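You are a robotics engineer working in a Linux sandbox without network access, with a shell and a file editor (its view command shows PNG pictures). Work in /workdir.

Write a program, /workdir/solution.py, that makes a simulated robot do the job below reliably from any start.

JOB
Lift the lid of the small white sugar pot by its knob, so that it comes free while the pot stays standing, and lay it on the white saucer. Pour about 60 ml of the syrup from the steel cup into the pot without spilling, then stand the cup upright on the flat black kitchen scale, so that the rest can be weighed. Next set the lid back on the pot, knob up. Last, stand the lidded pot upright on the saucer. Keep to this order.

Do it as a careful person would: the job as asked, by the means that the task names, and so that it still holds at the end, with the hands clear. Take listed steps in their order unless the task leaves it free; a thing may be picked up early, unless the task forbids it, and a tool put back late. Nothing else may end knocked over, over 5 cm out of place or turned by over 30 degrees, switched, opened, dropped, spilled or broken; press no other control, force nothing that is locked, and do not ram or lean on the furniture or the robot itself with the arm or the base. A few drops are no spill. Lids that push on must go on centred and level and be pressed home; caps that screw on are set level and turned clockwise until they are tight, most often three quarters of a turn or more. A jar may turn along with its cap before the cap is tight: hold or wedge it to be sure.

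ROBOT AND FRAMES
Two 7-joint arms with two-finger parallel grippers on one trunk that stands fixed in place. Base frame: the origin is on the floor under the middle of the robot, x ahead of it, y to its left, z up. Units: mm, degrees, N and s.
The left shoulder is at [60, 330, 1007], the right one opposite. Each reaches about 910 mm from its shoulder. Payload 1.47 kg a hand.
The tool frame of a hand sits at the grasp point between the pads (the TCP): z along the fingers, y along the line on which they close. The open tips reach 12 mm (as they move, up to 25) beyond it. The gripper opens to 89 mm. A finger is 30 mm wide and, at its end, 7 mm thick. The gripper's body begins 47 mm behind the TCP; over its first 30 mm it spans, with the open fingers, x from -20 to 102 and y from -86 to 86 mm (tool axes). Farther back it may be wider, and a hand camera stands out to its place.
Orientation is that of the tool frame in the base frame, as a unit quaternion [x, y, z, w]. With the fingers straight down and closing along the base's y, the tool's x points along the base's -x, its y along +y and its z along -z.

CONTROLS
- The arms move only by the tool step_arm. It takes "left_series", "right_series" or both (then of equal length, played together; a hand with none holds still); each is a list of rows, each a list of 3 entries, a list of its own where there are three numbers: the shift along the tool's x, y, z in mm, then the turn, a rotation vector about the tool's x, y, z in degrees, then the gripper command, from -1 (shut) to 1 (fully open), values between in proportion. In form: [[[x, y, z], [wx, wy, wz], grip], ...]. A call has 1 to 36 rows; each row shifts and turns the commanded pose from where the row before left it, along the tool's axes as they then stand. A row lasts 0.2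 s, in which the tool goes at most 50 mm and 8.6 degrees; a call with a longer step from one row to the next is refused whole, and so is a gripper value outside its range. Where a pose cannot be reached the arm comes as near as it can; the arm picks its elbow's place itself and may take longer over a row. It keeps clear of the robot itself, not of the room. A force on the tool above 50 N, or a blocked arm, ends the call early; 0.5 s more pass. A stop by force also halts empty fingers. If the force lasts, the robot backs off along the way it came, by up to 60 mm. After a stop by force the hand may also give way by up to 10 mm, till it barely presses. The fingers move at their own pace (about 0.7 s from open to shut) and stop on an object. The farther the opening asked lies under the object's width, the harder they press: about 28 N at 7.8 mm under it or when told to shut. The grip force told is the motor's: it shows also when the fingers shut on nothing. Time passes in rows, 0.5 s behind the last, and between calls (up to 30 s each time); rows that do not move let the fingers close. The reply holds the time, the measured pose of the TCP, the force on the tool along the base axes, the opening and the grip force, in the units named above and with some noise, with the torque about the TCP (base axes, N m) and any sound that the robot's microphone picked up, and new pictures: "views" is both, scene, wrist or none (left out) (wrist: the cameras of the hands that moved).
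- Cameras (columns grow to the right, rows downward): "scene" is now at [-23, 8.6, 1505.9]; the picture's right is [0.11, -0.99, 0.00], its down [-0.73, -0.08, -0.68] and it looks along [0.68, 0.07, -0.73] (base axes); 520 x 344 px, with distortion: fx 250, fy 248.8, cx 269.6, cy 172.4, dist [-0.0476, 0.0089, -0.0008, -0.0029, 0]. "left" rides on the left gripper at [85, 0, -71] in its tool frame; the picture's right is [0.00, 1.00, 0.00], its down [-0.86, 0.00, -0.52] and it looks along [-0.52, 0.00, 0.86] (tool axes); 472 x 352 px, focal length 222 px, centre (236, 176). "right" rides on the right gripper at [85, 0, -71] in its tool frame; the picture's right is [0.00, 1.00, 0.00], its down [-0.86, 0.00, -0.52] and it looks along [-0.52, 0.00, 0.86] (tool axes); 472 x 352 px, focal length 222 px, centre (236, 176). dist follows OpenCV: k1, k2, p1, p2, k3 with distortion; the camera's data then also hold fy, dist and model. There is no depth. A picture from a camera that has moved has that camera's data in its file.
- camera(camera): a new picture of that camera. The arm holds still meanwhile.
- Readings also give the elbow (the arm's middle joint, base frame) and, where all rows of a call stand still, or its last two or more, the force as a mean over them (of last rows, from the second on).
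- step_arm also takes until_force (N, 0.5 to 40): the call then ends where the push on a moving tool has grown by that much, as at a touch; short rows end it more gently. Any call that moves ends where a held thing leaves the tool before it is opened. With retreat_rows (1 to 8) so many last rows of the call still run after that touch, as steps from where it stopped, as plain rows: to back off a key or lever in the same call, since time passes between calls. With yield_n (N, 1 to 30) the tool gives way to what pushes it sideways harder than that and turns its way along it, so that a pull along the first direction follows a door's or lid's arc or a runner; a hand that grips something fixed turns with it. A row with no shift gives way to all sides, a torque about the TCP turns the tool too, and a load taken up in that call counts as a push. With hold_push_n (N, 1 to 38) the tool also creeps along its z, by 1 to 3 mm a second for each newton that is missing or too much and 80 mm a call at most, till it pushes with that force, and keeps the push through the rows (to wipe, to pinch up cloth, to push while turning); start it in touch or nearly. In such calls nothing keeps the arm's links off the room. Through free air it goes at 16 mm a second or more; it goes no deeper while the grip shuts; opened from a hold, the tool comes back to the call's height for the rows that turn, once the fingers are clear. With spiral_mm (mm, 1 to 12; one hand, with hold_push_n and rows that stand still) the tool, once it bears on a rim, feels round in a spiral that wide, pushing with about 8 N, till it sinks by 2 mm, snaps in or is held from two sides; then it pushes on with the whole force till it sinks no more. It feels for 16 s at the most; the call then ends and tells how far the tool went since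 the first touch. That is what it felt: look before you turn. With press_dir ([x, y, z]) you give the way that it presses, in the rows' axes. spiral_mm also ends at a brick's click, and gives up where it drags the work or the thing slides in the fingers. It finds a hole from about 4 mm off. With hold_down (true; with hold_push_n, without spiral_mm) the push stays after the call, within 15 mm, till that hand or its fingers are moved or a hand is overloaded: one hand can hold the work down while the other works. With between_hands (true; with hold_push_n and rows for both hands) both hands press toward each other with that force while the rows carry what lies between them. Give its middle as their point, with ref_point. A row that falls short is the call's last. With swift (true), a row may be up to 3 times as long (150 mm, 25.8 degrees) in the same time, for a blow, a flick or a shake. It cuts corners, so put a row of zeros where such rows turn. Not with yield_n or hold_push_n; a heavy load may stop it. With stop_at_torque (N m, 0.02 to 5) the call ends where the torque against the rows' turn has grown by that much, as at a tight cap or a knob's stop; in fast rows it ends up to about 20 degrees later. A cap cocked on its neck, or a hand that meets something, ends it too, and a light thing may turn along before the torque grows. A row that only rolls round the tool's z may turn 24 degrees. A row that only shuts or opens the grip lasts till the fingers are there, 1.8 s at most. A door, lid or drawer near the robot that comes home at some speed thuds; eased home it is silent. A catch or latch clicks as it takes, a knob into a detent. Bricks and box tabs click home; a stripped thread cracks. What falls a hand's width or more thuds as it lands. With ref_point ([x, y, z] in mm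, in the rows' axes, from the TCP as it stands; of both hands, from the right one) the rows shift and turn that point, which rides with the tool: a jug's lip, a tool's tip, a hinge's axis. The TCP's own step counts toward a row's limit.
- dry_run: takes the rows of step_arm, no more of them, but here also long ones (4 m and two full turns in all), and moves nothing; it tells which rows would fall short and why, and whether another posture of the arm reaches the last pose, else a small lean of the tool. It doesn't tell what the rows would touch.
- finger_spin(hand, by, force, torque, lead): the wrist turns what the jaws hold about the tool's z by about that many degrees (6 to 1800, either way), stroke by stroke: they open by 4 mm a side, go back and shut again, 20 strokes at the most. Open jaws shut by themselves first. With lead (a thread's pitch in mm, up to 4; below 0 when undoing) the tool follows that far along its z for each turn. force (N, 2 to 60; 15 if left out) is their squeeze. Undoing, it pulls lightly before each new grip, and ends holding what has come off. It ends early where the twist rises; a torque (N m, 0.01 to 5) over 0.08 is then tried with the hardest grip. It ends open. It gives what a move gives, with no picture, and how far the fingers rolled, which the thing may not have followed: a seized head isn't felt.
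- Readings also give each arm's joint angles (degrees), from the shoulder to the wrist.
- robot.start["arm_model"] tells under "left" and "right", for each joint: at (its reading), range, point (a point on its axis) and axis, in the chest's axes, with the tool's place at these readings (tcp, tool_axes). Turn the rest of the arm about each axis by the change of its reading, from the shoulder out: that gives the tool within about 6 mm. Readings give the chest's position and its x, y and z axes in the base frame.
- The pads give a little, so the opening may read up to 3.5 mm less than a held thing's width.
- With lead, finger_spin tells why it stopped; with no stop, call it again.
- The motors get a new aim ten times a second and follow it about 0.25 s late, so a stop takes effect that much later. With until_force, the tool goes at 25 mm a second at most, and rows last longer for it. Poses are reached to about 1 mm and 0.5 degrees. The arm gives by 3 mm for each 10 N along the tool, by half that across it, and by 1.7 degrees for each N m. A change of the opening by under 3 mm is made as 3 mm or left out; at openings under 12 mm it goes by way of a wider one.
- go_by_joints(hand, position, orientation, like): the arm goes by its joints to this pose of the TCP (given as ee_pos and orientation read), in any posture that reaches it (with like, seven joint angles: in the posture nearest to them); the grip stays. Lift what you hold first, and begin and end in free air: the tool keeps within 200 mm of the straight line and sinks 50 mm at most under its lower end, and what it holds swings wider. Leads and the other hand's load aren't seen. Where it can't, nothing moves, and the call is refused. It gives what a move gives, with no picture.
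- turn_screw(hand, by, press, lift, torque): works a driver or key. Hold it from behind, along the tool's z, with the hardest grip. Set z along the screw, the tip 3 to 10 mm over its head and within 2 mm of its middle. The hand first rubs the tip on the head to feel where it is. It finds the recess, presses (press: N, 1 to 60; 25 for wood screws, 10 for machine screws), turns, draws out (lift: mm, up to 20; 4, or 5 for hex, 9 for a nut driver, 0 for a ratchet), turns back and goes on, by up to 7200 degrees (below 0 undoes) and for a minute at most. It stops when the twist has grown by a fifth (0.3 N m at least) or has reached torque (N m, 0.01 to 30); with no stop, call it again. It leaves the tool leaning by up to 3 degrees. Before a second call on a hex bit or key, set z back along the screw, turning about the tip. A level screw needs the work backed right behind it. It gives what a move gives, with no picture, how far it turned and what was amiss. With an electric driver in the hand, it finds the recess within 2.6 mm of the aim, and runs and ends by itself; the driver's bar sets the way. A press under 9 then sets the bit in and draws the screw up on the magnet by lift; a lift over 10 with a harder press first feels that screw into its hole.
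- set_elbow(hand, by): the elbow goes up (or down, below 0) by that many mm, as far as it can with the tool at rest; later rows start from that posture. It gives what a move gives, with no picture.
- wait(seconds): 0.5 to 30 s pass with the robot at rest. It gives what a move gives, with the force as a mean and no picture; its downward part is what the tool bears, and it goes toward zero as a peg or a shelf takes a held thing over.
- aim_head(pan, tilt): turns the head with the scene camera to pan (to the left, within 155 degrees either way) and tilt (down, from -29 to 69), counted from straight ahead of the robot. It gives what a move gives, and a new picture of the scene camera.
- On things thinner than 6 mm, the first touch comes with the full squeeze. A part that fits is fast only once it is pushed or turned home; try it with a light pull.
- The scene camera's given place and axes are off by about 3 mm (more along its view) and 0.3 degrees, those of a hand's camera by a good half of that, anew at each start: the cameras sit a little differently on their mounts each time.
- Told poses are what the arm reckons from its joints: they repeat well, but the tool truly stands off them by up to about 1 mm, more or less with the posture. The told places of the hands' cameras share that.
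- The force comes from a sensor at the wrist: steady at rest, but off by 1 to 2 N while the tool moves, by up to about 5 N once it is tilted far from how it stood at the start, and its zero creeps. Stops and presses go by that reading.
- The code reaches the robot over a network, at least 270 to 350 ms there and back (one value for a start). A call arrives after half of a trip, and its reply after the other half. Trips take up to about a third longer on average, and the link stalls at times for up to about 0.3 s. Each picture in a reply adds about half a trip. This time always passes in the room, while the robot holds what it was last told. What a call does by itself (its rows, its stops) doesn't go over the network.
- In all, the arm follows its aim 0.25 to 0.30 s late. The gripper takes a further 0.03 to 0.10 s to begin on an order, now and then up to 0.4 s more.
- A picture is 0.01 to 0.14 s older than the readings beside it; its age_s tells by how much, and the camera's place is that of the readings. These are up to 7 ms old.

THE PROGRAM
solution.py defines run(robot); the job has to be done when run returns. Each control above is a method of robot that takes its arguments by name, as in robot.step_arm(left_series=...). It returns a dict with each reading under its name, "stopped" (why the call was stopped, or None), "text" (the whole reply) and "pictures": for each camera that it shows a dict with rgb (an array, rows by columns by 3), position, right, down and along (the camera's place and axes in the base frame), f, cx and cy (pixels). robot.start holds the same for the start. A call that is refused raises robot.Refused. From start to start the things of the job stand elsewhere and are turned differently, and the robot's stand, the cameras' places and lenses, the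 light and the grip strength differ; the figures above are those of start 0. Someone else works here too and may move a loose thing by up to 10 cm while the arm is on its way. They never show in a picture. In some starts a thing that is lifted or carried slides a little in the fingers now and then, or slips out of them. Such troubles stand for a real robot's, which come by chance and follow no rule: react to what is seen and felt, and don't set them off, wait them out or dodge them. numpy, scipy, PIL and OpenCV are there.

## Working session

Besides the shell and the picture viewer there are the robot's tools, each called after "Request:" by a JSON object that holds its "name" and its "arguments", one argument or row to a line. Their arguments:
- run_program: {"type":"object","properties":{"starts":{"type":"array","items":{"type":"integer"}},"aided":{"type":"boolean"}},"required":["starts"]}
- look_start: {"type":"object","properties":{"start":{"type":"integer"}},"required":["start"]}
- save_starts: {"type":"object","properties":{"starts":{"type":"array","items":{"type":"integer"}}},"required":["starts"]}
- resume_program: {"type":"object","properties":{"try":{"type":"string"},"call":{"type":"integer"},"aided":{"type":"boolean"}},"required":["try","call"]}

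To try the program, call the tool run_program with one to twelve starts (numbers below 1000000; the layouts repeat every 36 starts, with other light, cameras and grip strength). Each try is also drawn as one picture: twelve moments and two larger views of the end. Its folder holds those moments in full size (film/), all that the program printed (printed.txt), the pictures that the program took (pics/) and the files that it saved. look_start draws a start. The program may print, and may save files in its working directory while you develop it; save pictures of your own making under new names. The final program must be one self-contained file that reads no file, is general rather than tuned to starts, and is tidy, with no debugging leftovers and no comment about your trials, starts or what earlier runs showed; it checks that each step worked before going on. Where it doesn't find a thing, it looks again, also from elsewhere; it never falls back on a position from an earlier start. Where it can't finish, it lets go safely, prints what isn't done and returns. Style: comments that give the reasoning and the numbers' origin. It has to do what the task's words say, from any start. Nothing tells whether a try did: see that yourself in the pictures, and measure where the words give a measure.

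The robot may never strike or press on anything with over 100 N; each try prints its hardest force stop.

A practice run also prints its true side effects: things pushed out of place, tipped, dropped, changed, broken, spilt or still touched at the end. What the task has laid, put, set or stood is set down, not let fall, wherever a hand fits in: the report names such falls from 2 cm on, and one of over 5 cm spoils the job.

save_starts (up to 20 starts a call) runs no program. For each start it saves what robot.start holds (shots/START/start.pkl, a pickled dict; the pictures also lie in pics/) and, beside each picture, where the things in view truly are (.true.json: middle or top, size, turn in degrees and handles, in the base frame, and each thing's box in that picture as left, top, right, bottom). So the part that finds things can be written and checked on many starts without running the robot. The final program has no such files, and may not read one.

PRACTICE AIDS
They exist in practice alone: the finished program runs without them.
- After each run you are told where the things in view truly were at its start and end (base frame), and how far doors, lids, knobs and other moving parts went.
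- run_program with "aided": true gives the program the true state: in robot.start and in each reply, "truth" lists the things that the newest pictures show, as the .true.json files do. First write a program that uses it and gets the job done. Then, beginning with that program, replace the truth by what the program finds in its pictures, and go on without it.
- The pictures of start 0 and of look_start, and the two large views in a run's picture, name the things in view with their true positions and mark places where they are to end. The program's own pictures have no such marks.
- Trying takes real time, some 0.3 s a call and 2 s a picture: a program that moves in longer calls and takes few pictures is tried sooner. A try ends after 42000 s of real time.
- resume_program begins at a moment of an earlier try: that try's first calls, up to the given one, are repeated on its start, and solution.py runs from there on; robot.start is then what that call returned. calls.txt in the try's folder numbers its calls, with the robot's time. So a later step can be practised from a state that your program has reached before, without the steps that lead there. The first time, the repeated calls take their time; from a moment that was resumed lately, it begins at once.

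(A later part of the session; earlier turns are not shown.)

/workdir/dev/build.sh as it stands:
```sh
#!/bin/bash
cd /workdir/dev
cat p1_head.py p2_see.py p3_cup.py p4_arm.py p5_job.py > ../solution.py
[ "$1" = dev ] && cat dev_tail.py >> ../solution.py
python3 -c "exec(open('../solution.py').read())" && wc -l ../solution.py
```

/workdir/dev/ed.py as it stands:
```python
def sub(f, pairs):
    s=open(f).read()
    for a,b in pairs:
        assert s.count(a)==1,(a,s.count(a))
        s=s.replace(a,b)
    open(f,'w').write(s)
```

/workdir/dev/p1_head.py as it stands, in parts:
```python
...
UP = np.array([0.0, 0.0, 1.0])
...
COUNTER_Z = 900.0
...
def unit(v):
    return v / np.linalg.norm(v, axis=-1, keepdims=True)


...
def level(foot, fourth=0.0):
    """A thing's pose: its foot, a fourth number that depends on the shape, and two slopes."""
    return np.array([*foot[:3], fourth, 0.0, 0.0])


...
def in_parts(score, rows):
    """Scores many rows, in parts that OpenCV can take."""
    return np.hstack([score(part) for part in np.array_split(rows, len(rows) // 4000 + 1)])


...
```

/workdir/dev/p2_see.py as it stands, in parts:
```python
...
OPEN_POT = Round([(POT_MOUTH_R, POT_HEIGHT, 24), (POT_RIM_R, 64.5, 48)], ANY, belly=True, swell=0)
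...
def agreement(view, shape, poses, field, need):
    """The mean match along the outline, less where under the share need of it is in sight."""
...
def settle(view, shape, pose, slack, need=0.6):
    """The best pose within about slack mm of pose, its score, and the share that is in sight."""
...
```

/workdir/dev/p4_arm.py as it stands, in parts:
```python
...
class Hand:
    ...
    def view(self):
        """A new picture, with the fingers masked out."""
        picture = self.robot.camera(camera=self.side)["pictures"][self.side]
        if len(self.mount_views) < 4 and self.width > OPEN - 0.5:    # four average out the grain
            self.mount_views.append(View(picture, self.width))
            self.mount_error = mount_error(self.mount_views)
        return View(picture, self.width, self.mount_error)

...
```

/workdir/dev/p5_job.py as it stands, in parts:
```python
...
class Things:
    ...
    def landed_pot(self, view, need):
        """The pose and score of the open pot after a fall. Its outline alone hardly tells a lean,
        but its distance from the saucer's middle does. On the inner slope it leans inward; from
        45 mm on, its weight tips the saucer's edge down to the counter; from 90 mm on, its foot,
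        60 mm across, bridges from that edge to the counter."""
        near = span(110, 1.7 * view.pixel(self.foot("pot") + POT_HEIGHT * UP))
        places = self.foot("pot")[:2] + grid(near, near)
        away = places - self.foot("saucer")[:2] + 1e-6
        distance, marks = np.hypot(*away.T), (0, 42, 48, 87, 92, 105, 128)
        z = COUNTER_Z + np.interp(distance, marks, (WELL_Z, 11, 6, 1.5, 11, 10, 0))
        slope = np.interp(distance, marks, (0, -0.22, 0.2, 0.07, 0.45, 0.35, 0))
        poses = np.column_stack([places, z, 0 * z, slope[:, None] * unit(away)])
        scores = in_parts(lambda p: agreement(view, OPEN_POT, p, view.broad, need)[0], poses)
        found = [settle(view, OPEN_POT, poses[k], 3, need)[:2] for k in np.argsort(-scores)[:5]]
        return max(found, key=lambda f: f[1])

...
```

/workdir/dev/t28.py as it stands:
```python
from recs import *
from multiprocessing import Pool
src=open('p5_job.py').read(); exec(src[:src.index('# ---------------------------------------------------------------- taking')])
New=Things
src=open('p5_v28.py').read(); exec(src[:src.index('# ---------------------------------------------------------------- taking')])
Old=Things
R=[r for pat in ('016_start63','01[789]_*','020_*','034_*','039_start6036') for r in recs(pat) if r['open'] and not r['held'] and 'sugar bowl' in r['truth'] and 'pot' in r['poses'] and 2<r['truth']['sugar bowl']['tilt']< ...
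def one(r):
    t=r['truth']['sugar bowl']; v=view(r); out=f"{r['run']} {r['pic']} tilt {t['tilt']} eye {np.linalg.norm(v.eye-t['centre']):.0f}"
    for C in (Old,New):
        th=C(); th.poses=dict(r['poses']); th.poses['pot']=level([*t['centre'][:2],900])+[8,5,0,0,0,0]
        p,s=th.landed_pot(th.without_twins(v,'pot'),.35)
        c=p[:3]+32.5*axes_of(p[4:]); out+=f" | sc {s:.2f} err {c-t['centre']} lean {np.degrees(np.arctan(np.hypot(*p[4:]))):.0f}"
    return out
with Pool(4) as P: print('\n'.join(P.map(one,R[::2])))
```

Request:
{"name": "resume_program", "arguments": {
  "try": "023_start84",
  "call": 125,
  "aided": true
}}

```text
start 84: the program ran to its end; ended at 552 s after 152 calls; force stops 0; side effects: none; picture: runs/046_start84/film.png
truly, at the start (base frame, mm): sugar bowl lid middle [680.0, 34.0, 976.0], turned 0.0 degrees; saucer middle [790.0, 221.0, 910.0], turned -61.0 degrees; steel grounds cup middle [846.0, -97.0, 943.0], turned -1.0 degrees; sugar bowl middle [680.0, 34.0, 932.0], turned 0.0 degrees; kitchen scale pan top [612.0, -336.0, 918.0], turned 90.0 degrees
truly, at the end (base frame, mm): sugar bowl lid middle [798.0, 233.0, 982.0], turned 61.0 degrees; saucer middle [798.0, 233.0, 910.0], turned -53.0 degrees; steel grounds cup middle [612.0, -337.0, 961.0], turned -18.0 degrees; sugar bowl middle [797.0, 233.0, 939.0], turned -38.0 degrees; kitchen scale pan top [612.0, -336.0, 918.0], turned 90.0 degrees; kitchen scale middle [630.0, -336.0, 909.0], turned 90.0 degrees
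truly, parts that move: top near back drawers near drawer slides from 0 (shut) to 475 (open) mm: 0 at the start, 0 to 0 on the way, 0 at the end; kitchen scale tare button slides from 0 (shut) to 2 (open) mm: -0 at the start, -0 to -0 on the way, -0 at the end; second near back drawers near drawer slides from 0 (shut) to 475 (open) mm: 0 at the start, 0 to 0 on the way, 0 at the end
slip at 105 z 932 w 71.2 F 1.2
316s c30 p6 MOVED pot [725.0, 125.0, 932.0] [726.0, 129.0, 932.0] tilt 0
316s c30 p6 MOVED lid [722.0, 132.0, 982.0] [691.0, 36.0, 918.0] tilt 0
386s c65 p18 TROUBLE couldn't take the pot
460s c100 p28 MOVED pot [726.0, 129.0, 932.0] [660.0, -78.0, 932.0] tilt 0
True
```

```bash
cd /workdir/runs; echo 044; head -8 044_start84/q.log; echo 045; sed -n 1,16p 045_start84/dev.log | cut -c1-160; grep -E '^c(1[89]|2[0-4]) ' 045_start84/q.log; echo 046; sed -n 1,48p 046_start84/dev.log | cut -c1-160
```

```text
044
c1 l [706, 67, 967] q [16, 28, 8, 89, -10, 39, 11] w 84.8 F [0.0, -0.1, -4.1]
c2 l [726, 105, 967] q [16, 29, 4, 86, -11, 40, 18] w 84.8 F [0.3, 0.0, -3.8]
c3 l [767, 169, 993] q [9, 32, 6, 78, -6, 44, 8] w 72.0 F [-0.5, -2.7, 4.2]
c4 l [767, 169, 993] q [9, 32, 6, 78, -6, 44, 8] w 72.0 F [-0.4, -2.9, 4.0]
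c5 l [767, 169, 992] q [9, 32, 6, 78, -6, 44, 8] w 88.8 F [0.1, 0.1, -1.0]
c6 l [756, 174, 1010] q [9, 30, 5, 79, -6, 47, 8] w 88.8 F [-0.1, -0.2, -0.5]
c7 l [423, 499, 1250] q [-8, -44, -10, 127, -14, 52, 11] w 88.8 F [0.1, -0.1, -0.1]
c10 l [717, 180, 1075] q [9, 20, 4, 82, -2, 53, 1] w 88.8 F [0.3, 0.0, -0.4]
045
slip at 55 z 932 w 71.2 F 0.2
260s c4 p0 grip w 71.2 z 987.0
266s c9 p1 spot pot off 12.5 [792.8 188.3 926.9   0. ][-28.4 -28.9] sc 0.72 seen 9.00 T[758, 158, 896]t8 err 46.2
283s c14 p2 spot pot off 1.9 [790.5 186.1 923.3   0. ][-23.8 -27.2] sc 0.83 seen 9.00 T[758, 158, 896]t8 err 43.0
287s c16 p3 spot pot off 1.0 [791.8 186.2 922.6   0. ][-24.9 -26.4] sc 0.86 seen 9.00 T[758, 158, 896]t8 err 44.0
291s c18 p4 spot pot off 0.1 [792.5 186.2 923.2   0. ][-25.8 -26.4] sc 0.78 seen 9.00 T[758, 158, 896]t8 err 44.5
293s c19 p4 grip w 19.6 z 1011.5
295s c20 p4 take left lid w 19.6 gf 24.9 pitch 57 spare 61 q [-117.3, -51.4, 123.5, 72.7, -17.0, 54.2, 84.1] mount [-1.2 -0.5  1.3]
298s c21 p4 TROUBLE the left arm fell short
Trouble: the left arm fell short
303s c22 p4 TROUBLE the left arm fell short
Trouble: the left arm fell short
304s c23 p4 grip w 19.6 z 971.2
309s c24 p4 rise (np.float64(-37.506422576376394), 1.5) True z 951.9 w 19.6
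327s c31 p5 MOVED lid [763.0, 157.0, 986.0] [737.0, 43.0, 918.0] tilt 0
327s c31 p5 spot saucer(other) off None [790. 221. 900.   0.] sc 0.48 seen 0.70 T[788, 215, 869]t25 err 6.3
c19 l [750, 143, 1012] q [-118, -52, 124, 73, -17, 53, 85] w 19.6 F [0.1, 0.3, 1.2]
c20 l [748, 139, 1020] q [-117, -51, 124, 73, -17, 54, 84] w 19.6 F [-0.1, 1.0, 0.2]
c21 l [762, 156, 1043] q [-148, -58, 141, 28, 7, 86, 63] w 19.6 F [0.4, 0.4, -0.1]
c22 l [734, 42, 971] q [-135, -38, 150, 77, 22, 44, -11] w 19.6 F [0.8, 0.3, -0.9]
c23 l [734, 42, 971] q [-135, -38, 150, 77, 22, 43, -11] w 19.6 F [0.3, 0.4, -1.1]
c24 l [735, 41, 952] q [-135, -40, 150, 78, 24, 41, -12] w 19.6 F [0.1, 0.3, 0.0]
046
slip at 105 z 932 w 71.2 F 1.2
258s c4 p0 grip w 71.2 z 987.4
265s c9 p1 spot pot off 35.0 [715.1 156.8 910.1   0. ][  5.7 -20.3] sc 0.80 seen 9.00 T[725, 125, 900]t0 err 33.3
273s c11 p2 spot pot off 2.2 [718.  146.7 912.7   0. ][  4.  -12.3] sc 0.78 seen 9.00 T[725, 125, 900]t0 err 22.8
282s c16 p3 spot pot off 2.4 [716.8 153.3 908.4   0. ][  4.  -16.6] sc 0.75 seen 9.00 T[725, 125, 900]t0 err 29.5
285s c18 p4 spot pot off 0.4 [715.1 156.3 909.8   0. ][  6.  -19.8] sc 0.79 seen 9.00 T[725, 125, 900]t0 err 32.8
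289s c20 p5 spot pot off 0.3 [711.6 159.7 911.5   0. ][  9.5 -23.2] sc 0.77 seen 9.00 T[725, 125, 900]t0 err 37.2
293s c22 p5 grip w 19.6 z 1010.4
295s c23 p5 take left lid w 19.6 gf 24.7 pitch 21 spare 18 q [17.5, 44.5, 13.6, 48.8, -29.5, 81.0, 10.2] mount [-1.2 -0.5  1.3]
308s c25 p5 lower lid over 0.5 dxy [ 1.2 -0.8] F [0.4, 0.2, -0.2] w 19.6
316s c30 p6 MOVED pot [725.0, 125.0, 932.0] [726.0, 129.0, 932.0] tilt 0
316s c30 p6 MOVED lid [722.0, 132.0, 982.0] [691.0, 36.0, 918.0] tilt 0
316s c30 p6 spot pot off 10.6 [736.2 144.2 909.6  -2. ][-13.3 -18.1] sc 0.74 seen 1.00 T[726, 129, 900]t0 err 18.3
321s c34 p7 spot pot off 7.5 [731.  136.8 910.1  -2. ][-11.8 -17.1] sc 0.79 seen 1.00 T[726, 129, 900]t0 err 9.2
324s c36 p8 spot pot off 2.2 [735.  141.8 911.   -2. ][-14.4 -21.1] sc 0.61 seen 1.00 T[726, 129, 900]t0 err 15.7
329s c38 p9 spot pot off 7.5 [736.5 146.5 909.6  -2. ][-13.2 -18.4] sc 0.60 seen 0.96 T[726, 129, 900]t0 err 20.4
340s c43 p10 spot pot off 9.3 [730.9 136.7 910.1  -2. ][-11.5 -16.9] sc 0.80 seen 1.00 T[726, 129, 900]t0 err 9.1
343s c45 p11 spot pot off 5.4 [736.8 144.6 910.9  -2. ][-14.4 -21. ] sc 0.63 seen 1.00 T[726, 129, 900]t0 err 19.0
348s c47 p12 spot pot off 12.7 [734.7 126.5 908.4  -2. ][ -8.5 -14.5] sc 0.57 seen 0.60 T[726, 129, 900]t0 err 9.0
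360s c52 p13 spot pot off 8.9 [733.6 136.7 910.2  -2. ][-11.9 -17.2] sc 0.77 seen 1.00 T[726, 129, 900]t0 err 10.8
362s c54 p14 spot pot off 0.5 [733.1 136.3 910.1  -2. ][-11.3 -17.4] sc 0.63 seen 1.00 T[726, 129, 900]t0 err 10.2
367s c56 p15 spot pot off None [733.1 136.3 910.1  -2. ][-11.3 -17.4] sc 0.48 seen 0.96 T[726, 129, 900]t0 err 10.2
374s c60 p16 spot pot off 2.0 [731.7 136.5 910.2  -2. ][-11.9 -17.7] sc 0.80 seen 1.00 T[726, 129, 900]t0 err 9.4
378s c62 p17 spot pot off 5.8 [735.7 143.9 910.7  -2. ][-14.  -19.9] sc 0.66 seen 1.00 T[726, 129, 900]t0 err 17.8
382s c64 p18 spot pot off 12.9 [736.  127.9 908.8  -2. ][ -8.9 -15.2] sc 0.58 seen 0.62 T[726, 129, 900]t0 err 10.0
386s c65 p18 TROUBLE couldn't take the pot
Trouble: couldn't take the pot
396s c70 p19 spot pot off 8.6 [733.8 137.4 910.4  -2. ][-12.3 -18.4] sc 0.77 seen 1.00 T[726, 129, 900]t0 err 11.5
399s c72 p20 spot pot off 4.7 [736.8 143.5 910.8  -2. ][-14.  -20.2] sc 0.64 seen 1.00 T[726, 129, 900]t0 err 18.1
403s c74 p21 spot pot off 12.4 [734.8 126.1 908.2  -2. ][ -8.3 -14.2] sc 0.58 seen 0.61 T[726, 129, 900]t0 err 9.3
415s c79 p22 spot pot off 9.0 [734.7 138.3 910.5  -2. ][-12.8 -18.9] sc 0.80 seen 1.00 T[726, 129, 900]t0 err 12.7
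418s c81 p23 spot pot off 1.6 [732.9 135.5 910.1  -2. ][-11.1 -17.6] sc 0.61 seen 1.00 T[726, 129, 900]t0 err 9.5
423s c83 p24 spot pot off None [732.9 135.5 910.1  -2. ][-11.1 -17.6] sc 0.50 seen 0.96 T[726, 129, 900]t0 err 9.5
431s c87 p25 spot pot off 1.9 [731.2 135.3 909.9  -2. ][-11.2 -16.5] sc 0.81 seen 1.00 T[726, 129, 900]t0 err 8.2
434s c89 p26 spot pot off 5.5 [737.  143.9 910.9  -2. ][-14.4 -20.7] sc 0.66 seen 1.00 T[726, 129, 900]t0 err 18.5
438s c91 p27 spot pot off 1.2 [737.5 145.2 911.   -2. ][-14.1 -21.2] sc 0.56 seen 0.94 T[726, 129, 900]t0 err 19.9
442s c92 p27 grip w 79.2 z 974.4
444s c93 p27 take left pot w 77.6 gf 20.4 pitch 48 spare 67 q [68.8, 57.0, -65.9, 75.1, 5.0, 55.9, 66.2] mount [-1.2 -0.5  1.3]
453s c95 p27 lower pot over 15.0 dxy [0.7 0.5] F [0.8, 0.9, -1.0] w 77.2
460s c100 p28 MOVED pot [726.0, 129.0, 932.0] [660.0, -78.0, 932.0] tilt 0
460s c100 p28 spot pot off 25.6 [662.5 -81.1 900.    0. ] sc 0.88 seen 1.00 T[660, -78, 900]t0 err 4.0
462s c102 p29 spot pot off 3.2 [659.6 -79.7 900.    0. ] sc 0.93 seen 1.00 T[660, -78, 900]t0 err 1.7
465s c105 p30 spot pot off 0.1 [659.6 -79.8 900.    0. ] sc 0.93 seen 1.00 T[660, -78, 900]t0 err 1.8
468s c108 p31 spot lid off 0.6 [691.5  35.3 900.    0. ] sc 0.93 seen 1.00 T[691, 36, 900]t0 err 0.9
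471s c110 p32 spot lid off 0.3 [691.4  35.5 900.    0. ] sc 0.89 seen 1.00 T[691, 36, 900]t0 err 0.6
475s c112 p33 spot lid off 0.1 [691.3  35.5 900.    0. ] sc 0.91 seen 1.00 T[691, 36, 900]t0 err 0.6
477s c113 p33 grip w 19.6 z 949.8
479s c114 p33 take left lid w 19.6 gf 24.6 pitch 25 spare 109 q [47.9, 30.4, -28.3, 89.7, 21.4, 39.3, -12.8] mount [-1.2 -0.5  1.3]
```

```bash
cd /workdir/dev && python3 - <<'E'
from ed import sub
sub('p5_job.py',[
('''        poses = np.column_stack([places, z, 0 * z, slope[:, None] * unit(away)])
        scores = in_parts(lambda p: agreement(view, OPEN_POT, p, view.broad, need)[0], poses)
        found = [settle(view, OPEN_POT, poses[k], 3, need)[:2] for k in np.argsort(-scores)[:5]]
''','''        on_saucer = np.column_stack([places, z, 0 * z, slope[:, None] * unit(away)])
        # Or it has pushed the saucer away, and stands on the counter.
        upright = level(COUNTER_Z * UP) + np.pad(places[distance > 100], ((0, 0), (0, 4)))
        found = []
        for poses in (on_saucer, upright):
            scores = in_parts(lambda p: agreement(view, OPEN_POT, p, view.broad, need)[0], poses)
            found += [settle(view, OPEN_POT, p, 3, need)[:2] for p in poses[np.argsort(-scores)[:5]]]
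'''),
])
E
sed -e "s/p5_v28.py/p5_v30.py/" -e "s/'034_\*','039_start6036')/'034_*','039_start6036','04[2-6]_*')/" -e "s/ and 2<r\['truth'\]\['sugar bowl'\]\['tilt'\]<40\]/ and r['truth']['sugar bowl']['tilt']<40 and (r['truth']['sugar bowl']['tilt']>2 or r['run'][:3]=='046')]/" t28.py > t29.py && sed -i 's/R\[::2\]/R/' t29.py && python3 t29.py > /tmp/t29.txt; python3 - <<'E'
import re
n=ch=0
for l in open('/tmp/t29.txt'):
    a,b,c=l.strip().split(' | '); n+=1
    if b!=c and float(c.split()[1])>0.5: ch+=1; print(l.strip())
print(n,ch)
E
```

```text
017_start63 2 tilt 10 eye 259 | sc 0.76 err [-1.2  3.6 -3. ] lean 4 | sc 0.76 err [ 0.1 -6.6 -4.5] lean 0
017_start63 8 tilt 10 eye 319 | sc 0.59 err [-10.8 -18.9   3.7] lean 21 | sc 0.74 err [ 1.2 -6.1 -4.5] lean 0
017_start63 13 tilt 10 eye 260 | sc 0.64 err [-0.8 -0.5  0.5] lean 14 | sc 0.73 err [ 3.3 -2.5 -4.5] lean 0
018_start63 9 tilt 24 eye 184 | sc 0.75 err [ 0.7  1.9 -1.4] lean 21 | sc 0.77 err [-0.4 -6.3 -8.5] lean 0
018_start63 26 tilt 22 eye 183 | sc 0.73 err [-1.1 -0.2  0.7] lean 23 | sc 0.79 err [-1.3 -9.4 -7.5] lean 0
018_start63 28 tilt 22 eye 183 | sc 0.67 err [ 2.6 -0.8  0.7] lean 23 | sc 0.70 err [-4.5 -1.3 -7.5] lean 0
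018_start63 29 tilt 22 eye 243 | sc 0.81 err [-1.3 -0.6  0.7] lean 23 | sc 0.82 err [ -1.8 -10.2  -7.5] lean 0
019_start63 6 tilt 24 eye 183 | sc 0.70 err [ 0.2  1.7 -1.2] lean 21 | sc 0.79 err [-1.9 -6.4 -8.5] lean 0
019_start63 7 tilt 22 eye 149 | sc 0.62 err [-3.1 -3.2 -0.3] lean 22 | sc 0.69 err [-1.1 -6.6 -8.5] lean 0
019_start63 11 tilt 22 eye 183 | sc 0.69 err [-1.3  0.1 -0.4] lean 24 | sc 0.80 err [-4.2 -6.9 -8.5] lean 0
019_start63 12 tilt 22 eye 148 | sc 0.63 err [-3.4 -1.9 -0.3] lean 23 | sc 0.70 err [-5.7 -9.9 -8.5] lean 0
019_start63 14 tilt 22 eye 182 | sc 0.70 err [-1.2  0.1 -0.6] lean 24 | sc 0.80 err [-1.7 -9.1 -8.5] lean 0
020_start63 6 tilt 24 eye 183 | sc 0.70 err [ 0.6  2.  -1.1] lean 22 | sc 0.75 err [-0.7 -6.3 -8.5] lean 0
020_start63 7 tilt 24 eye 148 | sc 0.64 err [-3.  -2.6 -0.3] lean 23 | sc 0.65 err [ -6.3 -10.   -8.5] lean 0
020_start63 9 tilt 24 eye 182 | sc 0.72 err [ 0.6  1.8 -1. ] lean 22 | sc 0.78 err [-1.9 -6.4 -8.5] lean 0
020_start63 10 tilt 24 eye 149 | sc 0.64 err [-5.3 -5.6 -0.3] lean 22 | sc 0.68 err [-1.9 -9.2 -8.5] lean 0
020_start63 12 tilt 24 eye 182 | sc 0.70 err [-1.5 -1.1 -1. ] lean 22 | sc 0.80 err [-2.7 -9.6 -8.5] lean 0
046_start84 6 tilt 0 eye 274 | sc 0.73 err [3.3 6.3 8.4] lean 23 | sc 0.83 err [-0.2 -0.9  0.5] lean 0
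046_start84 7 tilt 0 eye 248 | sc 0.79 err [-1.3 -1.2  8.7] lean 20 | sc 0.86 err [-0.2 -0.   0.5] lean 0
046_start84 8 tilt 0 eye 186 | sc 0.61 err [1.6 1.9 8.6] lean 24 | sc 0.78 err [0.3 0.7 0.5] lean 0
046_start84 9 tilt 0 eye 151 | sc 0.59 err [3.6 7.8 8. ] lean 22 | sc 0.75 err [0.2 0.3 0.5] lean 0
046_start84 10 tilt 0 eye 249 | sc 0.80 err [-1.1 -1.2  8.7] lean 20 | sc 0.85 err [-0.2  0.1  0.5] lean 0
046_start84 11 tilt 0 eye 186 | sc 0.63 err [3.4 4.8 8.6] lean 24 | sc 0.80 err [-0.7 -2.6  0.5] lean 0
046_start84 12 tilt 0 eye 151 | sc 0.56 err [  4.  -10.6   7.4] lean 16 | sc 0.76 err [0.1 0.2 0.5] lean 0
046_start84 13 tilt 0 eye 253 | sc 0.77 err [ 1.2 -1.4  8.7] lean 20 | sc 0.86 err [ 0.1 -0.1  0.5] lean 0
046_start84 14 tilt 0 eye 186 | sc 0.62 err [ 1.2 -1.8  8.7] lean 20 | sc 0.67 err [0.2 0.3 0.5] lean 0
046_start84 15 tilt 0 eye 153 | sc 0.48 err [ 6.3 -4.   8.7] lean 21 | sc 0.70 err [0.3 0.4 0.5] lean 0
046_start84 16 tilt 0 eye 251 | sc 0.80 err [-0.6 -2.   8.7] lean 20 | sc 0.82 err [ 0.2 -0.2  0.5] lean 0
046_start84 17 tilt 0 eye 185 | sc 0.66 err [2.5 4.7 8.7] lean 23 | sc 0.79 err [-0.   0.   0.5] lean 0
046_start84 18 tilt 0 eye 152 | sc 0.59 err [  4.4 -10.4   6.8] lean 14 | sc 0.78 err [ 0.1 -0.2  0.5] lean 0
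046_start84 19 tilt 0 eye 251 | sc 0.77 err [ 1.5 -1.2  8.7] lean 22 | sc 0.86 err [-0.4 -0.4  0.5] lean 0
046_start84 20 tilt 0 eye 186 | sc 0.64 err [3.5 4.1 8.7] lean 23 | sc 0.77 err [0.2 0.2 0.5] lean 0
046_start84 21 tilt 0 eye 152 | sc 0.56 err [2.3 3.2 8.7] lean 22 | sc 0.83 err [0.1 0.1 0.5] lean 0
046_start84 22 tilt 0 eye 253 | sc 0.80 err [ 2.1 -0.7  8.7] lean 22 | sc 0.89 err [ 0.1 -0.   0.5] lean 0
046_start84 23 tilt 0 eye 185 | sc 0.61 err [ 0.9 -3.1  8.7] lean 19 | sc 0.71 err [ 0.2 -0.1  0.5] lean 0
046_start84 24 tilt 0 eye 153 | sc 0.49 err [ 7.6 -1.7  8.6] lean 24 | sc 0.71 err [ 0.2 -0.   0.5] lean 0
046_start84 25 tilt 0 eye 251 | sc 0.81 err [-0.7 -2.6  8.6] lean 19 | sc 0.86 err [ 0.2 -0.4  0.5] lean 0
046_start84 26 tilt 0 eye 187 | sc 0.66 err [3.5 4.2 8.6] lean 24 | sc 0.82 err [ 0.1 -0.2  0.5] lean 0
046_start84 27 tilt 0 eye 152 | sc 0.57 err [4.2 5.2 8.5] lean 24 | sc 0.83 err [-0.1 -0.5  0.5] lean 0
185 39
```

```bash
cd /workdir/dev && cp p5_v30.py p5_job.py && ./build.sh && cp ../solution.py solution_v30.py && md5sum ../solution.py && awk 'length>100{print FILENAME": "FNR}' ../solution.py; python3 -m pyflakes ../solution.py 2>&1 | head; grep -nE "truth|open\(|pickle|TODO|debug|\bstart [0-9]|run [0-9]" ../solution.py; diff solution_v27.py ../solution.py; sed -n 1,150p p2_see.py
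```

```text
1523 ../solution.py
f9848c8b9a7e7367c62e5b4189369be5  ../solution.py
python3.13: No module named pyflakes
425:def looks_open(view, pot, slack=0):
853:            if (name, twin) != ("lid", "pot") or looks_open(view, self.poses["pot"]):
1273:        if not looks_open(self.look_at(hand, "pot"), self.things.poses["pot"]):
1296:        if self.things.spot(view, "pot") is None or looks_open(view, self.things.poses["pot"]):
1412:                and looks_open(view, self.things.poses["pot"], 4))
560c560
<         self.command = 1.0
---
>         self.opening = OPEN    # what the fingers are told
562c562
<         self.grasp = None    # how it holds what it holds
---
>         self.grasp = None      # how it holds what it holds
564c564
<         self.tare = 0.0      # the upward force that it read before it took that
---
>         self.tare = 0.0        # the upward force that it read before it took that
585a586
>         grip = 2 * self.opening / OPEN - 1
587c588
<                  Rotation.from_matrix(a[1].T @ b[1]).as_rotvec(degrees=True).tolist(), self.command]
---
>                  Rotation.from_matrix(a[1].T @ b[1]).as_rotvec(degrees=True).tolist(), grip]
610c611
<     def move(self, poses, speed=40.0, spin=7.0, touch=None):
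---
>     def move(self, poses, speed=40.0, spin=7.0, touch=None, halts=True):
616c617
<         count = 5 if weigh else 36
---
>         count = 5 if weigh and halts else 36
652,654c653,655
<     def grip(self, command):
<         self.command = command
<         self.step([[[0, 0, 0], [0, 0, 0], command]] * 2)
---
>     def grip(self, opening):
>         self.opening = opening
>         self.step([[[0, 0, 0], [0, 0, 0], 2 * opening / OPEN - 1]] * 2)
678c679
<         self.command, safe = 1.0, COUNTER_Z + 150
---
>         self.opening, safe = OPEN, COUNTER_Z + 150
717,718c718,720
<     axis and x toward the heading. body lists the thing's outline as (radius, height), and
<     sag is the extra height at which it is carried because it may slide down."""
---
>     axis and x toward the heading. The fingers are told to close to opening and should stop at
>     width; under least_width they have lost it. body is its outline, as (radius, height), and sag
>     the extra height at which it is carried because it may hang lower than thought."""
720c722,723
<     def __init__(self, name, axes, offset, width, least_width, body, sag=0, with_lid=False):
---
>     def __init__(self, name, axes, offset, width, least_width, body,
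>                  opening=0.0, sag=0.0, with_lid=False):
722c725,726
<         self.width, self.least_width, self.with_lid = width, least_width, with_lid
---
>         self.width, self.least_width, self.opening = width, least_width, opening
>         self.with_lid = with_lid
745c749
<                      self.least_width, LID_BODY, 20)
---
>                      self.least_width, LID_BODY, self.opening, sag=20)
777c781,782
<     lie on the rim."""
---
>     lie on the rim. 8 mm under the rim's width gives the full squeeze; closing any farther, the
>     fingers would catch the knob of a pot that has slipped."""
779c784,785
<     return Grasp("pot", axes, [-1, 0, 37.5] - axes @ PAD_CORNER, 84.0, 70.0, POT_BODY, 9, True)
---
>     offset = [-1, 0, 37.5] - axes @ PAD_CORNER
>     return Grasp("pot", axes, offset, 84.0, 73.0, POT_BODY, 2 * POT_RIM_R - 8, with_lid=True)
828,829c834,836
<         but the saucer's profile does: the pot's foot, 60 mm across, leans inward on the slope, and
<         outward where it bridges from the edge to the counter."""
---
>         but its distance from the saucer's middle does. On the inner slope it leans inward; from
>         45 mm on, its weight tips the saucer's edge down to the counter; from 90 mm on, its foot,
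>         60 mm across, bridges from that edge to the counter."""
833,835c840,842
<         distance, marks = np.hypot(*away.T), (0, 45, 70, 78, 93, 105, 128)
<         z = COUNTER_Z + np.interp(distance, marks, (WELL_Z, 12, 18, 16, 12, 10, 0))
<         slope = np.interp(distance, marks, (0, -0.24, -0.33, 0.65, 0.45, 0.35, 0))
---
>         distance, marks = np.hypot(*away.T), (0, 42, 48, 87, 92, 105, 128)
>         z = COUNTER_Z + np.interp(distance, marks, (WELL_Z, 11, 6, 1.5, 11, 10, 0))
>         slope = np.interp(distance, marks, (0, -0.22, 0.2, 0.07, 0.45, 0.35, 0))
1053c1060
<                 hand.grip(-1.0)
---
>                 hand.grip(grasp.opening)
1071c1078
<     def carry(self, hand, goal, heading, speed=18.0):
---
>     def carry(self, hand, goal, heading, speed=18.0, halts=True):
1086c1093,1094
<         hand.move([grasp.pose(f + z * UP, h) for f, z, h in zip(feet, heights, headings)], speed, 4)
---
>         poses = [grasp.pose(f + z * UP, h) for f, z, h in zip(feet, heights, headings)]
>         hand.move(poses, speed, 4, halts=halts)
1129c1137
<         hand.grip(1.0)
---
>         hand.grip(OPEN)
1179c1187
<         hand.grip(-1.0)
---
>         hand.grip(hand.opening)    # a stop may have halted the fingers
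1181,1182c1189,1190
<             hand.rise(40, 8)    # shut fingers may hang inside it
<         else:
---
>             hand.rise(40, 8)       # shut fingers may hang inside it
>         elif hand.width > hand.opening + 2:
1305a1314,1318
>         def come_within(distance, halts):
>             away = (hand.grasp.thing_at(hand.pose)[0] - seat()) * FLAT
>             goal = seat() + away * distance / max(np.linalg.norm(away), distance)
>             self.carry(hand, goal, hand.heading_to(seat()), 11, halts)
> 
1308,1312c1321,1327
<         # Over the saucer's edge it has nothing level under it, so it crosses that in one move.
<         clear, away = SAUCER_R + POT_BELLY_R + 10, (self.taken_from - seat()) * FLAT
<         beside = seat() + away * clear / max(np.linalg.norm(away), clear)
<         self.carry(hand, beside + 35 * UP, hand.heading_to(seat()), 11)
<         heading, view = self.bring(hand, "saucer", seat, 20, 40)
---
>         come_within(SAUCER_R + POT_BELLY_R + 15, halts=True)
>         view = hand.view()
>         self.measure_held_lid(hand, view)
>         self.things.spot(view.without(hand.grasp.body_at(hand.pose)), "saucer", 0.3)
>         # Over the saucer's edge it has nothing level under it, so it doesn't halt there.
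>         come_within(SAUCER_R - 20, halts=False)
>         heading, view = self.bring(hand, "saucer", seat, 20, 11)

# ---------------------------------------------------------------- pictures

class View:
    """A picture with its camera, prepared for matching outlines.

    White china on a pale counter has faint edges, so what counts is mostly an edge's direction
    and hardly its strength. All maps have twice the picture's size, for smooth sampling.
    """

    def __init__(self, picture, width=None, mount_error=np.zeros(3)):
        self.picture = picture
        self.axes = np.array([picture["right"], picture["down"], picture["along"]], float)
        self.eye = np.array(picture["position"], float)
        rgb = cv2.resize(picture["rgb"].astype(np.float32), None, fx=2, fy=2,
                         interpolation=cv2.INTER_CUBIC)
        log = np.log(np.maximum(rgb, 0) + 10)    # logarithms make light and colour cast drop out
        self.light = cv2.GaussianBlur(log.mean(2), (0, 0), 1.3)
        self.warmth = cv2.GaussianBlur(log[..., 0] - log[..., 2], (0, 0), 2.0)
        slopes = [(cv2.Sobel(c, cv2.CV_32F, 1, 0) / 4, cv2.Sobel(c, cv2.CV_32F, 0, 1) / 4)
                  for c in (self.light, 1.5 * self.warmth)]
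        xx, yy, xy = (sum(s[i] * s[j] for s in slopes) for i, j in ((0, 0), (1, 1), (0, 1)))
        power = (xx + yy + 4 * np.median(xx + yy))[..., None]    # the median is the grain
        direction = np.dstack([xx - yy, 2 * xy])                 # twice the edge normal's angle
        self.plain = direction / power                           # to judge a match, -1 to 1
        self.broad = cv2.GaussianBlur(self.plain, (0, 0), 1.5)   # to search in coarse steps
        self.sharp = direction / power ** 0.75                   # to centre on the edge
        self.whole, self.free = np.ones_like(self.light), np.ones_like(self.light)
        if width is not None:
            self.tool = self.axes.T @ CAMERA_AXES
            self.tcp = self.eye - self.tool @ CAMERA_AT
            self.eye = self.eye + self.tool @ mount_error
            self.hide_fingers(width)

    def hide(self, points):
        hull = cv2.convexHull(np.round(2 * self.project(points)).astype(np.int32))
        cv2.fillConvexPoly(self.free, hull, 0.0)
        cv2.polylines(self.free, [hull], True, 0.0, 7)

    def without(self, points):
        """The same view with what lies within the points' hull masked out."""
        view = copy.copy(self)
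        view.free = self.free.copy()
        view.hide(points)
        return view

    def hide_fingers(self, width):
        tip, inner = tip_reach(width), width / 2
        for side in (-1, 1):
            for x, y, z in ((15, (inner, inner + 7), (tip - 40, tip)),         # pad
                            (16, (inner, inner + 22), (tip - 55, tip - 26)),   # knuckle
                            (12, (inner + 10, 86), (-47, tip - 47))):          # links
                self.hide(grid((-x, x), side * np.array(y), z) @ self.tool.T + self.tcp)
        self.free[2 * 330:] = 0    # the gripper's body fills the lowest rows

    def project(self, points):
        c = (points - self.eye) @ self.axes.T
        depth = np.maximum(c[..., 2], 1.0)
        x, y, p = c[..., 0] / depth, c[..., 1] / depth, self.picture
        if "dist" in p:
            k1, k2, p1, p2, k3 = p["dist"]
            x, y = np.clip(x, -1.6, 1.6), np.clip(y, -1.6, 1.6)
            r2 = x * x + y * y
            k = 1 + r2 * (k1 + r2 * (k2 + r2 * k3))
            x, y = (x * k + 2 * p1 * x * y + p2 * (r2 + 2 * x * x),
                    y * k + p1 * (r2 + 2 * y * y) + 2 * p2 * x * y)
        return np.stack([p["f"] * x + p["cx"], p.get("fy", p["f"]) * y + p["cy"]], -1)

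    def pixel(self, point):
        """The size of a pixel at a point."""
        return np.linalg.norm(point - self.eye) / self.picture["f"]

    @staticmethod
    def at(image, pixels):
        where = (2 * np.clip(pixels, -10, 2000) - 0.5).astype(np.float32)
        return cv2.remap(image, where, None, cv2.INTER_LINEAR)

    def edges(self, field, points, tangents):
        """How well edges run along the curves (rows of points), and which points are in sight."""
        pixels = self.project(points)
        x, y = np.moveaxis(unit(self.project(points + tangents) - pixels + 1e-9), -1, 0)
        cos, sin = np.moveaxis(self.at(field, pixels), -1, 0)
        return cos * (y * y - x * x) - 2 * sin * x * y, self.at(self.free, pixels)

    def mean(self, image, points):
        pixels = self.project(points)
        free = self.at(self.free, pixels) + 1e-6
        return (self.at(image, pixels) * free).sum(1) / free.sum(1)


def ring(centres, radius, count=40, axes=UP):
    """Points and tangents of one circle for each centre."""
    axes = np.broadcast_to(axes, centres.shape)
    u = unit(np.cross(axes, [0.3, 0.9, 0.01]))[:, None]
    v = np.cross(axes[:, None], u)
    a = (np.arange(count) * 2 * np.pi / count)[:, None]
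    out = u * np.cos(a) + v * np.sin(a)
    return centres[:, None] + np.reshape(radius, (-1, 1, 1)) * out, v * np.cos(a) - u * np.sin(a)


def smooth_step(x, zero, one):
    return np.clip((x - zero) / (one - zero), 0, 1)


class Round:
    """A round thing: rings of (radius, height, points), the first being its top edge.

    A pose's fourth number is its swell: blur makes things look larger or smaller, by up to
    that many per cent. inside gives the range of the top's brightness against the surroundings (a
    logarithm), and belly whether the pot's body shows under the top.
    """

    fourths, fourth_near = (0.0,), span(2, 2)

    def __init__(self, rings, inside, belly=False, swell=3):
        self.rings, self.inside, self.belly, self.swell = rings, inside, belly, swell
        self.radius, self.height = rings[0][:2]

    def outline(self, view, poses):
        feet, axes = poses[:, :3], axes_of(poses[:, 4:])
        size = 1 + np.clip(poses[:, 3], -self.swell, self.swell) / 100
        parts = [ring(feet + z * axes, r * size, n, axes) for r, z, n in self.rings]
        weights = [np.ones(p.shape[:2]) for p, _ in parts]
        if self.belly:    # nearly a ball, cut off by the top edge above and by the foot below
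            middle = feet + POT_BELLY_Z * axes
            points, tangents = ring(middle, POT_BELLY_R * size, 24, unit(view.eye - middle))
            from_top, ray = points - (feet + self.height * axes)[:, None], view.eye - points
            under_top = -from_top @ axes[..., None]
            through = from_top + ray * under_top / (ray @ axes[..., None])
            shows = np.linalg.norm(through, axis=-1) > self.radius + 2
            parts.append((points, tangents))
            weights.append(shows & (under_top[..., 0] < self.height - 8))
        points, tangents = (np.concatenate(p, 1) for p in zip(*parts))
        return points, tangents, np.concatenate(weights, 1)

    def tone(self, view, poses):
        if abs(poses[0, 2] - COUNTER_Z - SCALE_HEIGHT) < 1:    # no counter around it to compare
            return np.ones(len(poses))
        top = poses[:, :3] + self.height * axes_of(poses[:, 4:])
        within = view.mean(view.light, ring(top, 0.6 * self.radius, 12)[0])
        around = view.mean(view.light, ring(top, self.radius + 14, 12)[0])
        low, high = self.inside
        low -= 0.6 * (np.linalg.norm(top[0] - view.eye) < 150)    # so near, the hand shades it
        return (smooth_step(within - around, low - 0.2, low)
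                * smooth_step(within - around, high + 0.2, high))

    def rough(self, view, poses):
        top = ring(poses[:, :3] + self.height * UP, self.radius, 28)
        along, free = view.edges(view.broad, *top)
        return (along * free).sum(1) / np.maximum(free.sum(1), 17), free.mean(1)
```

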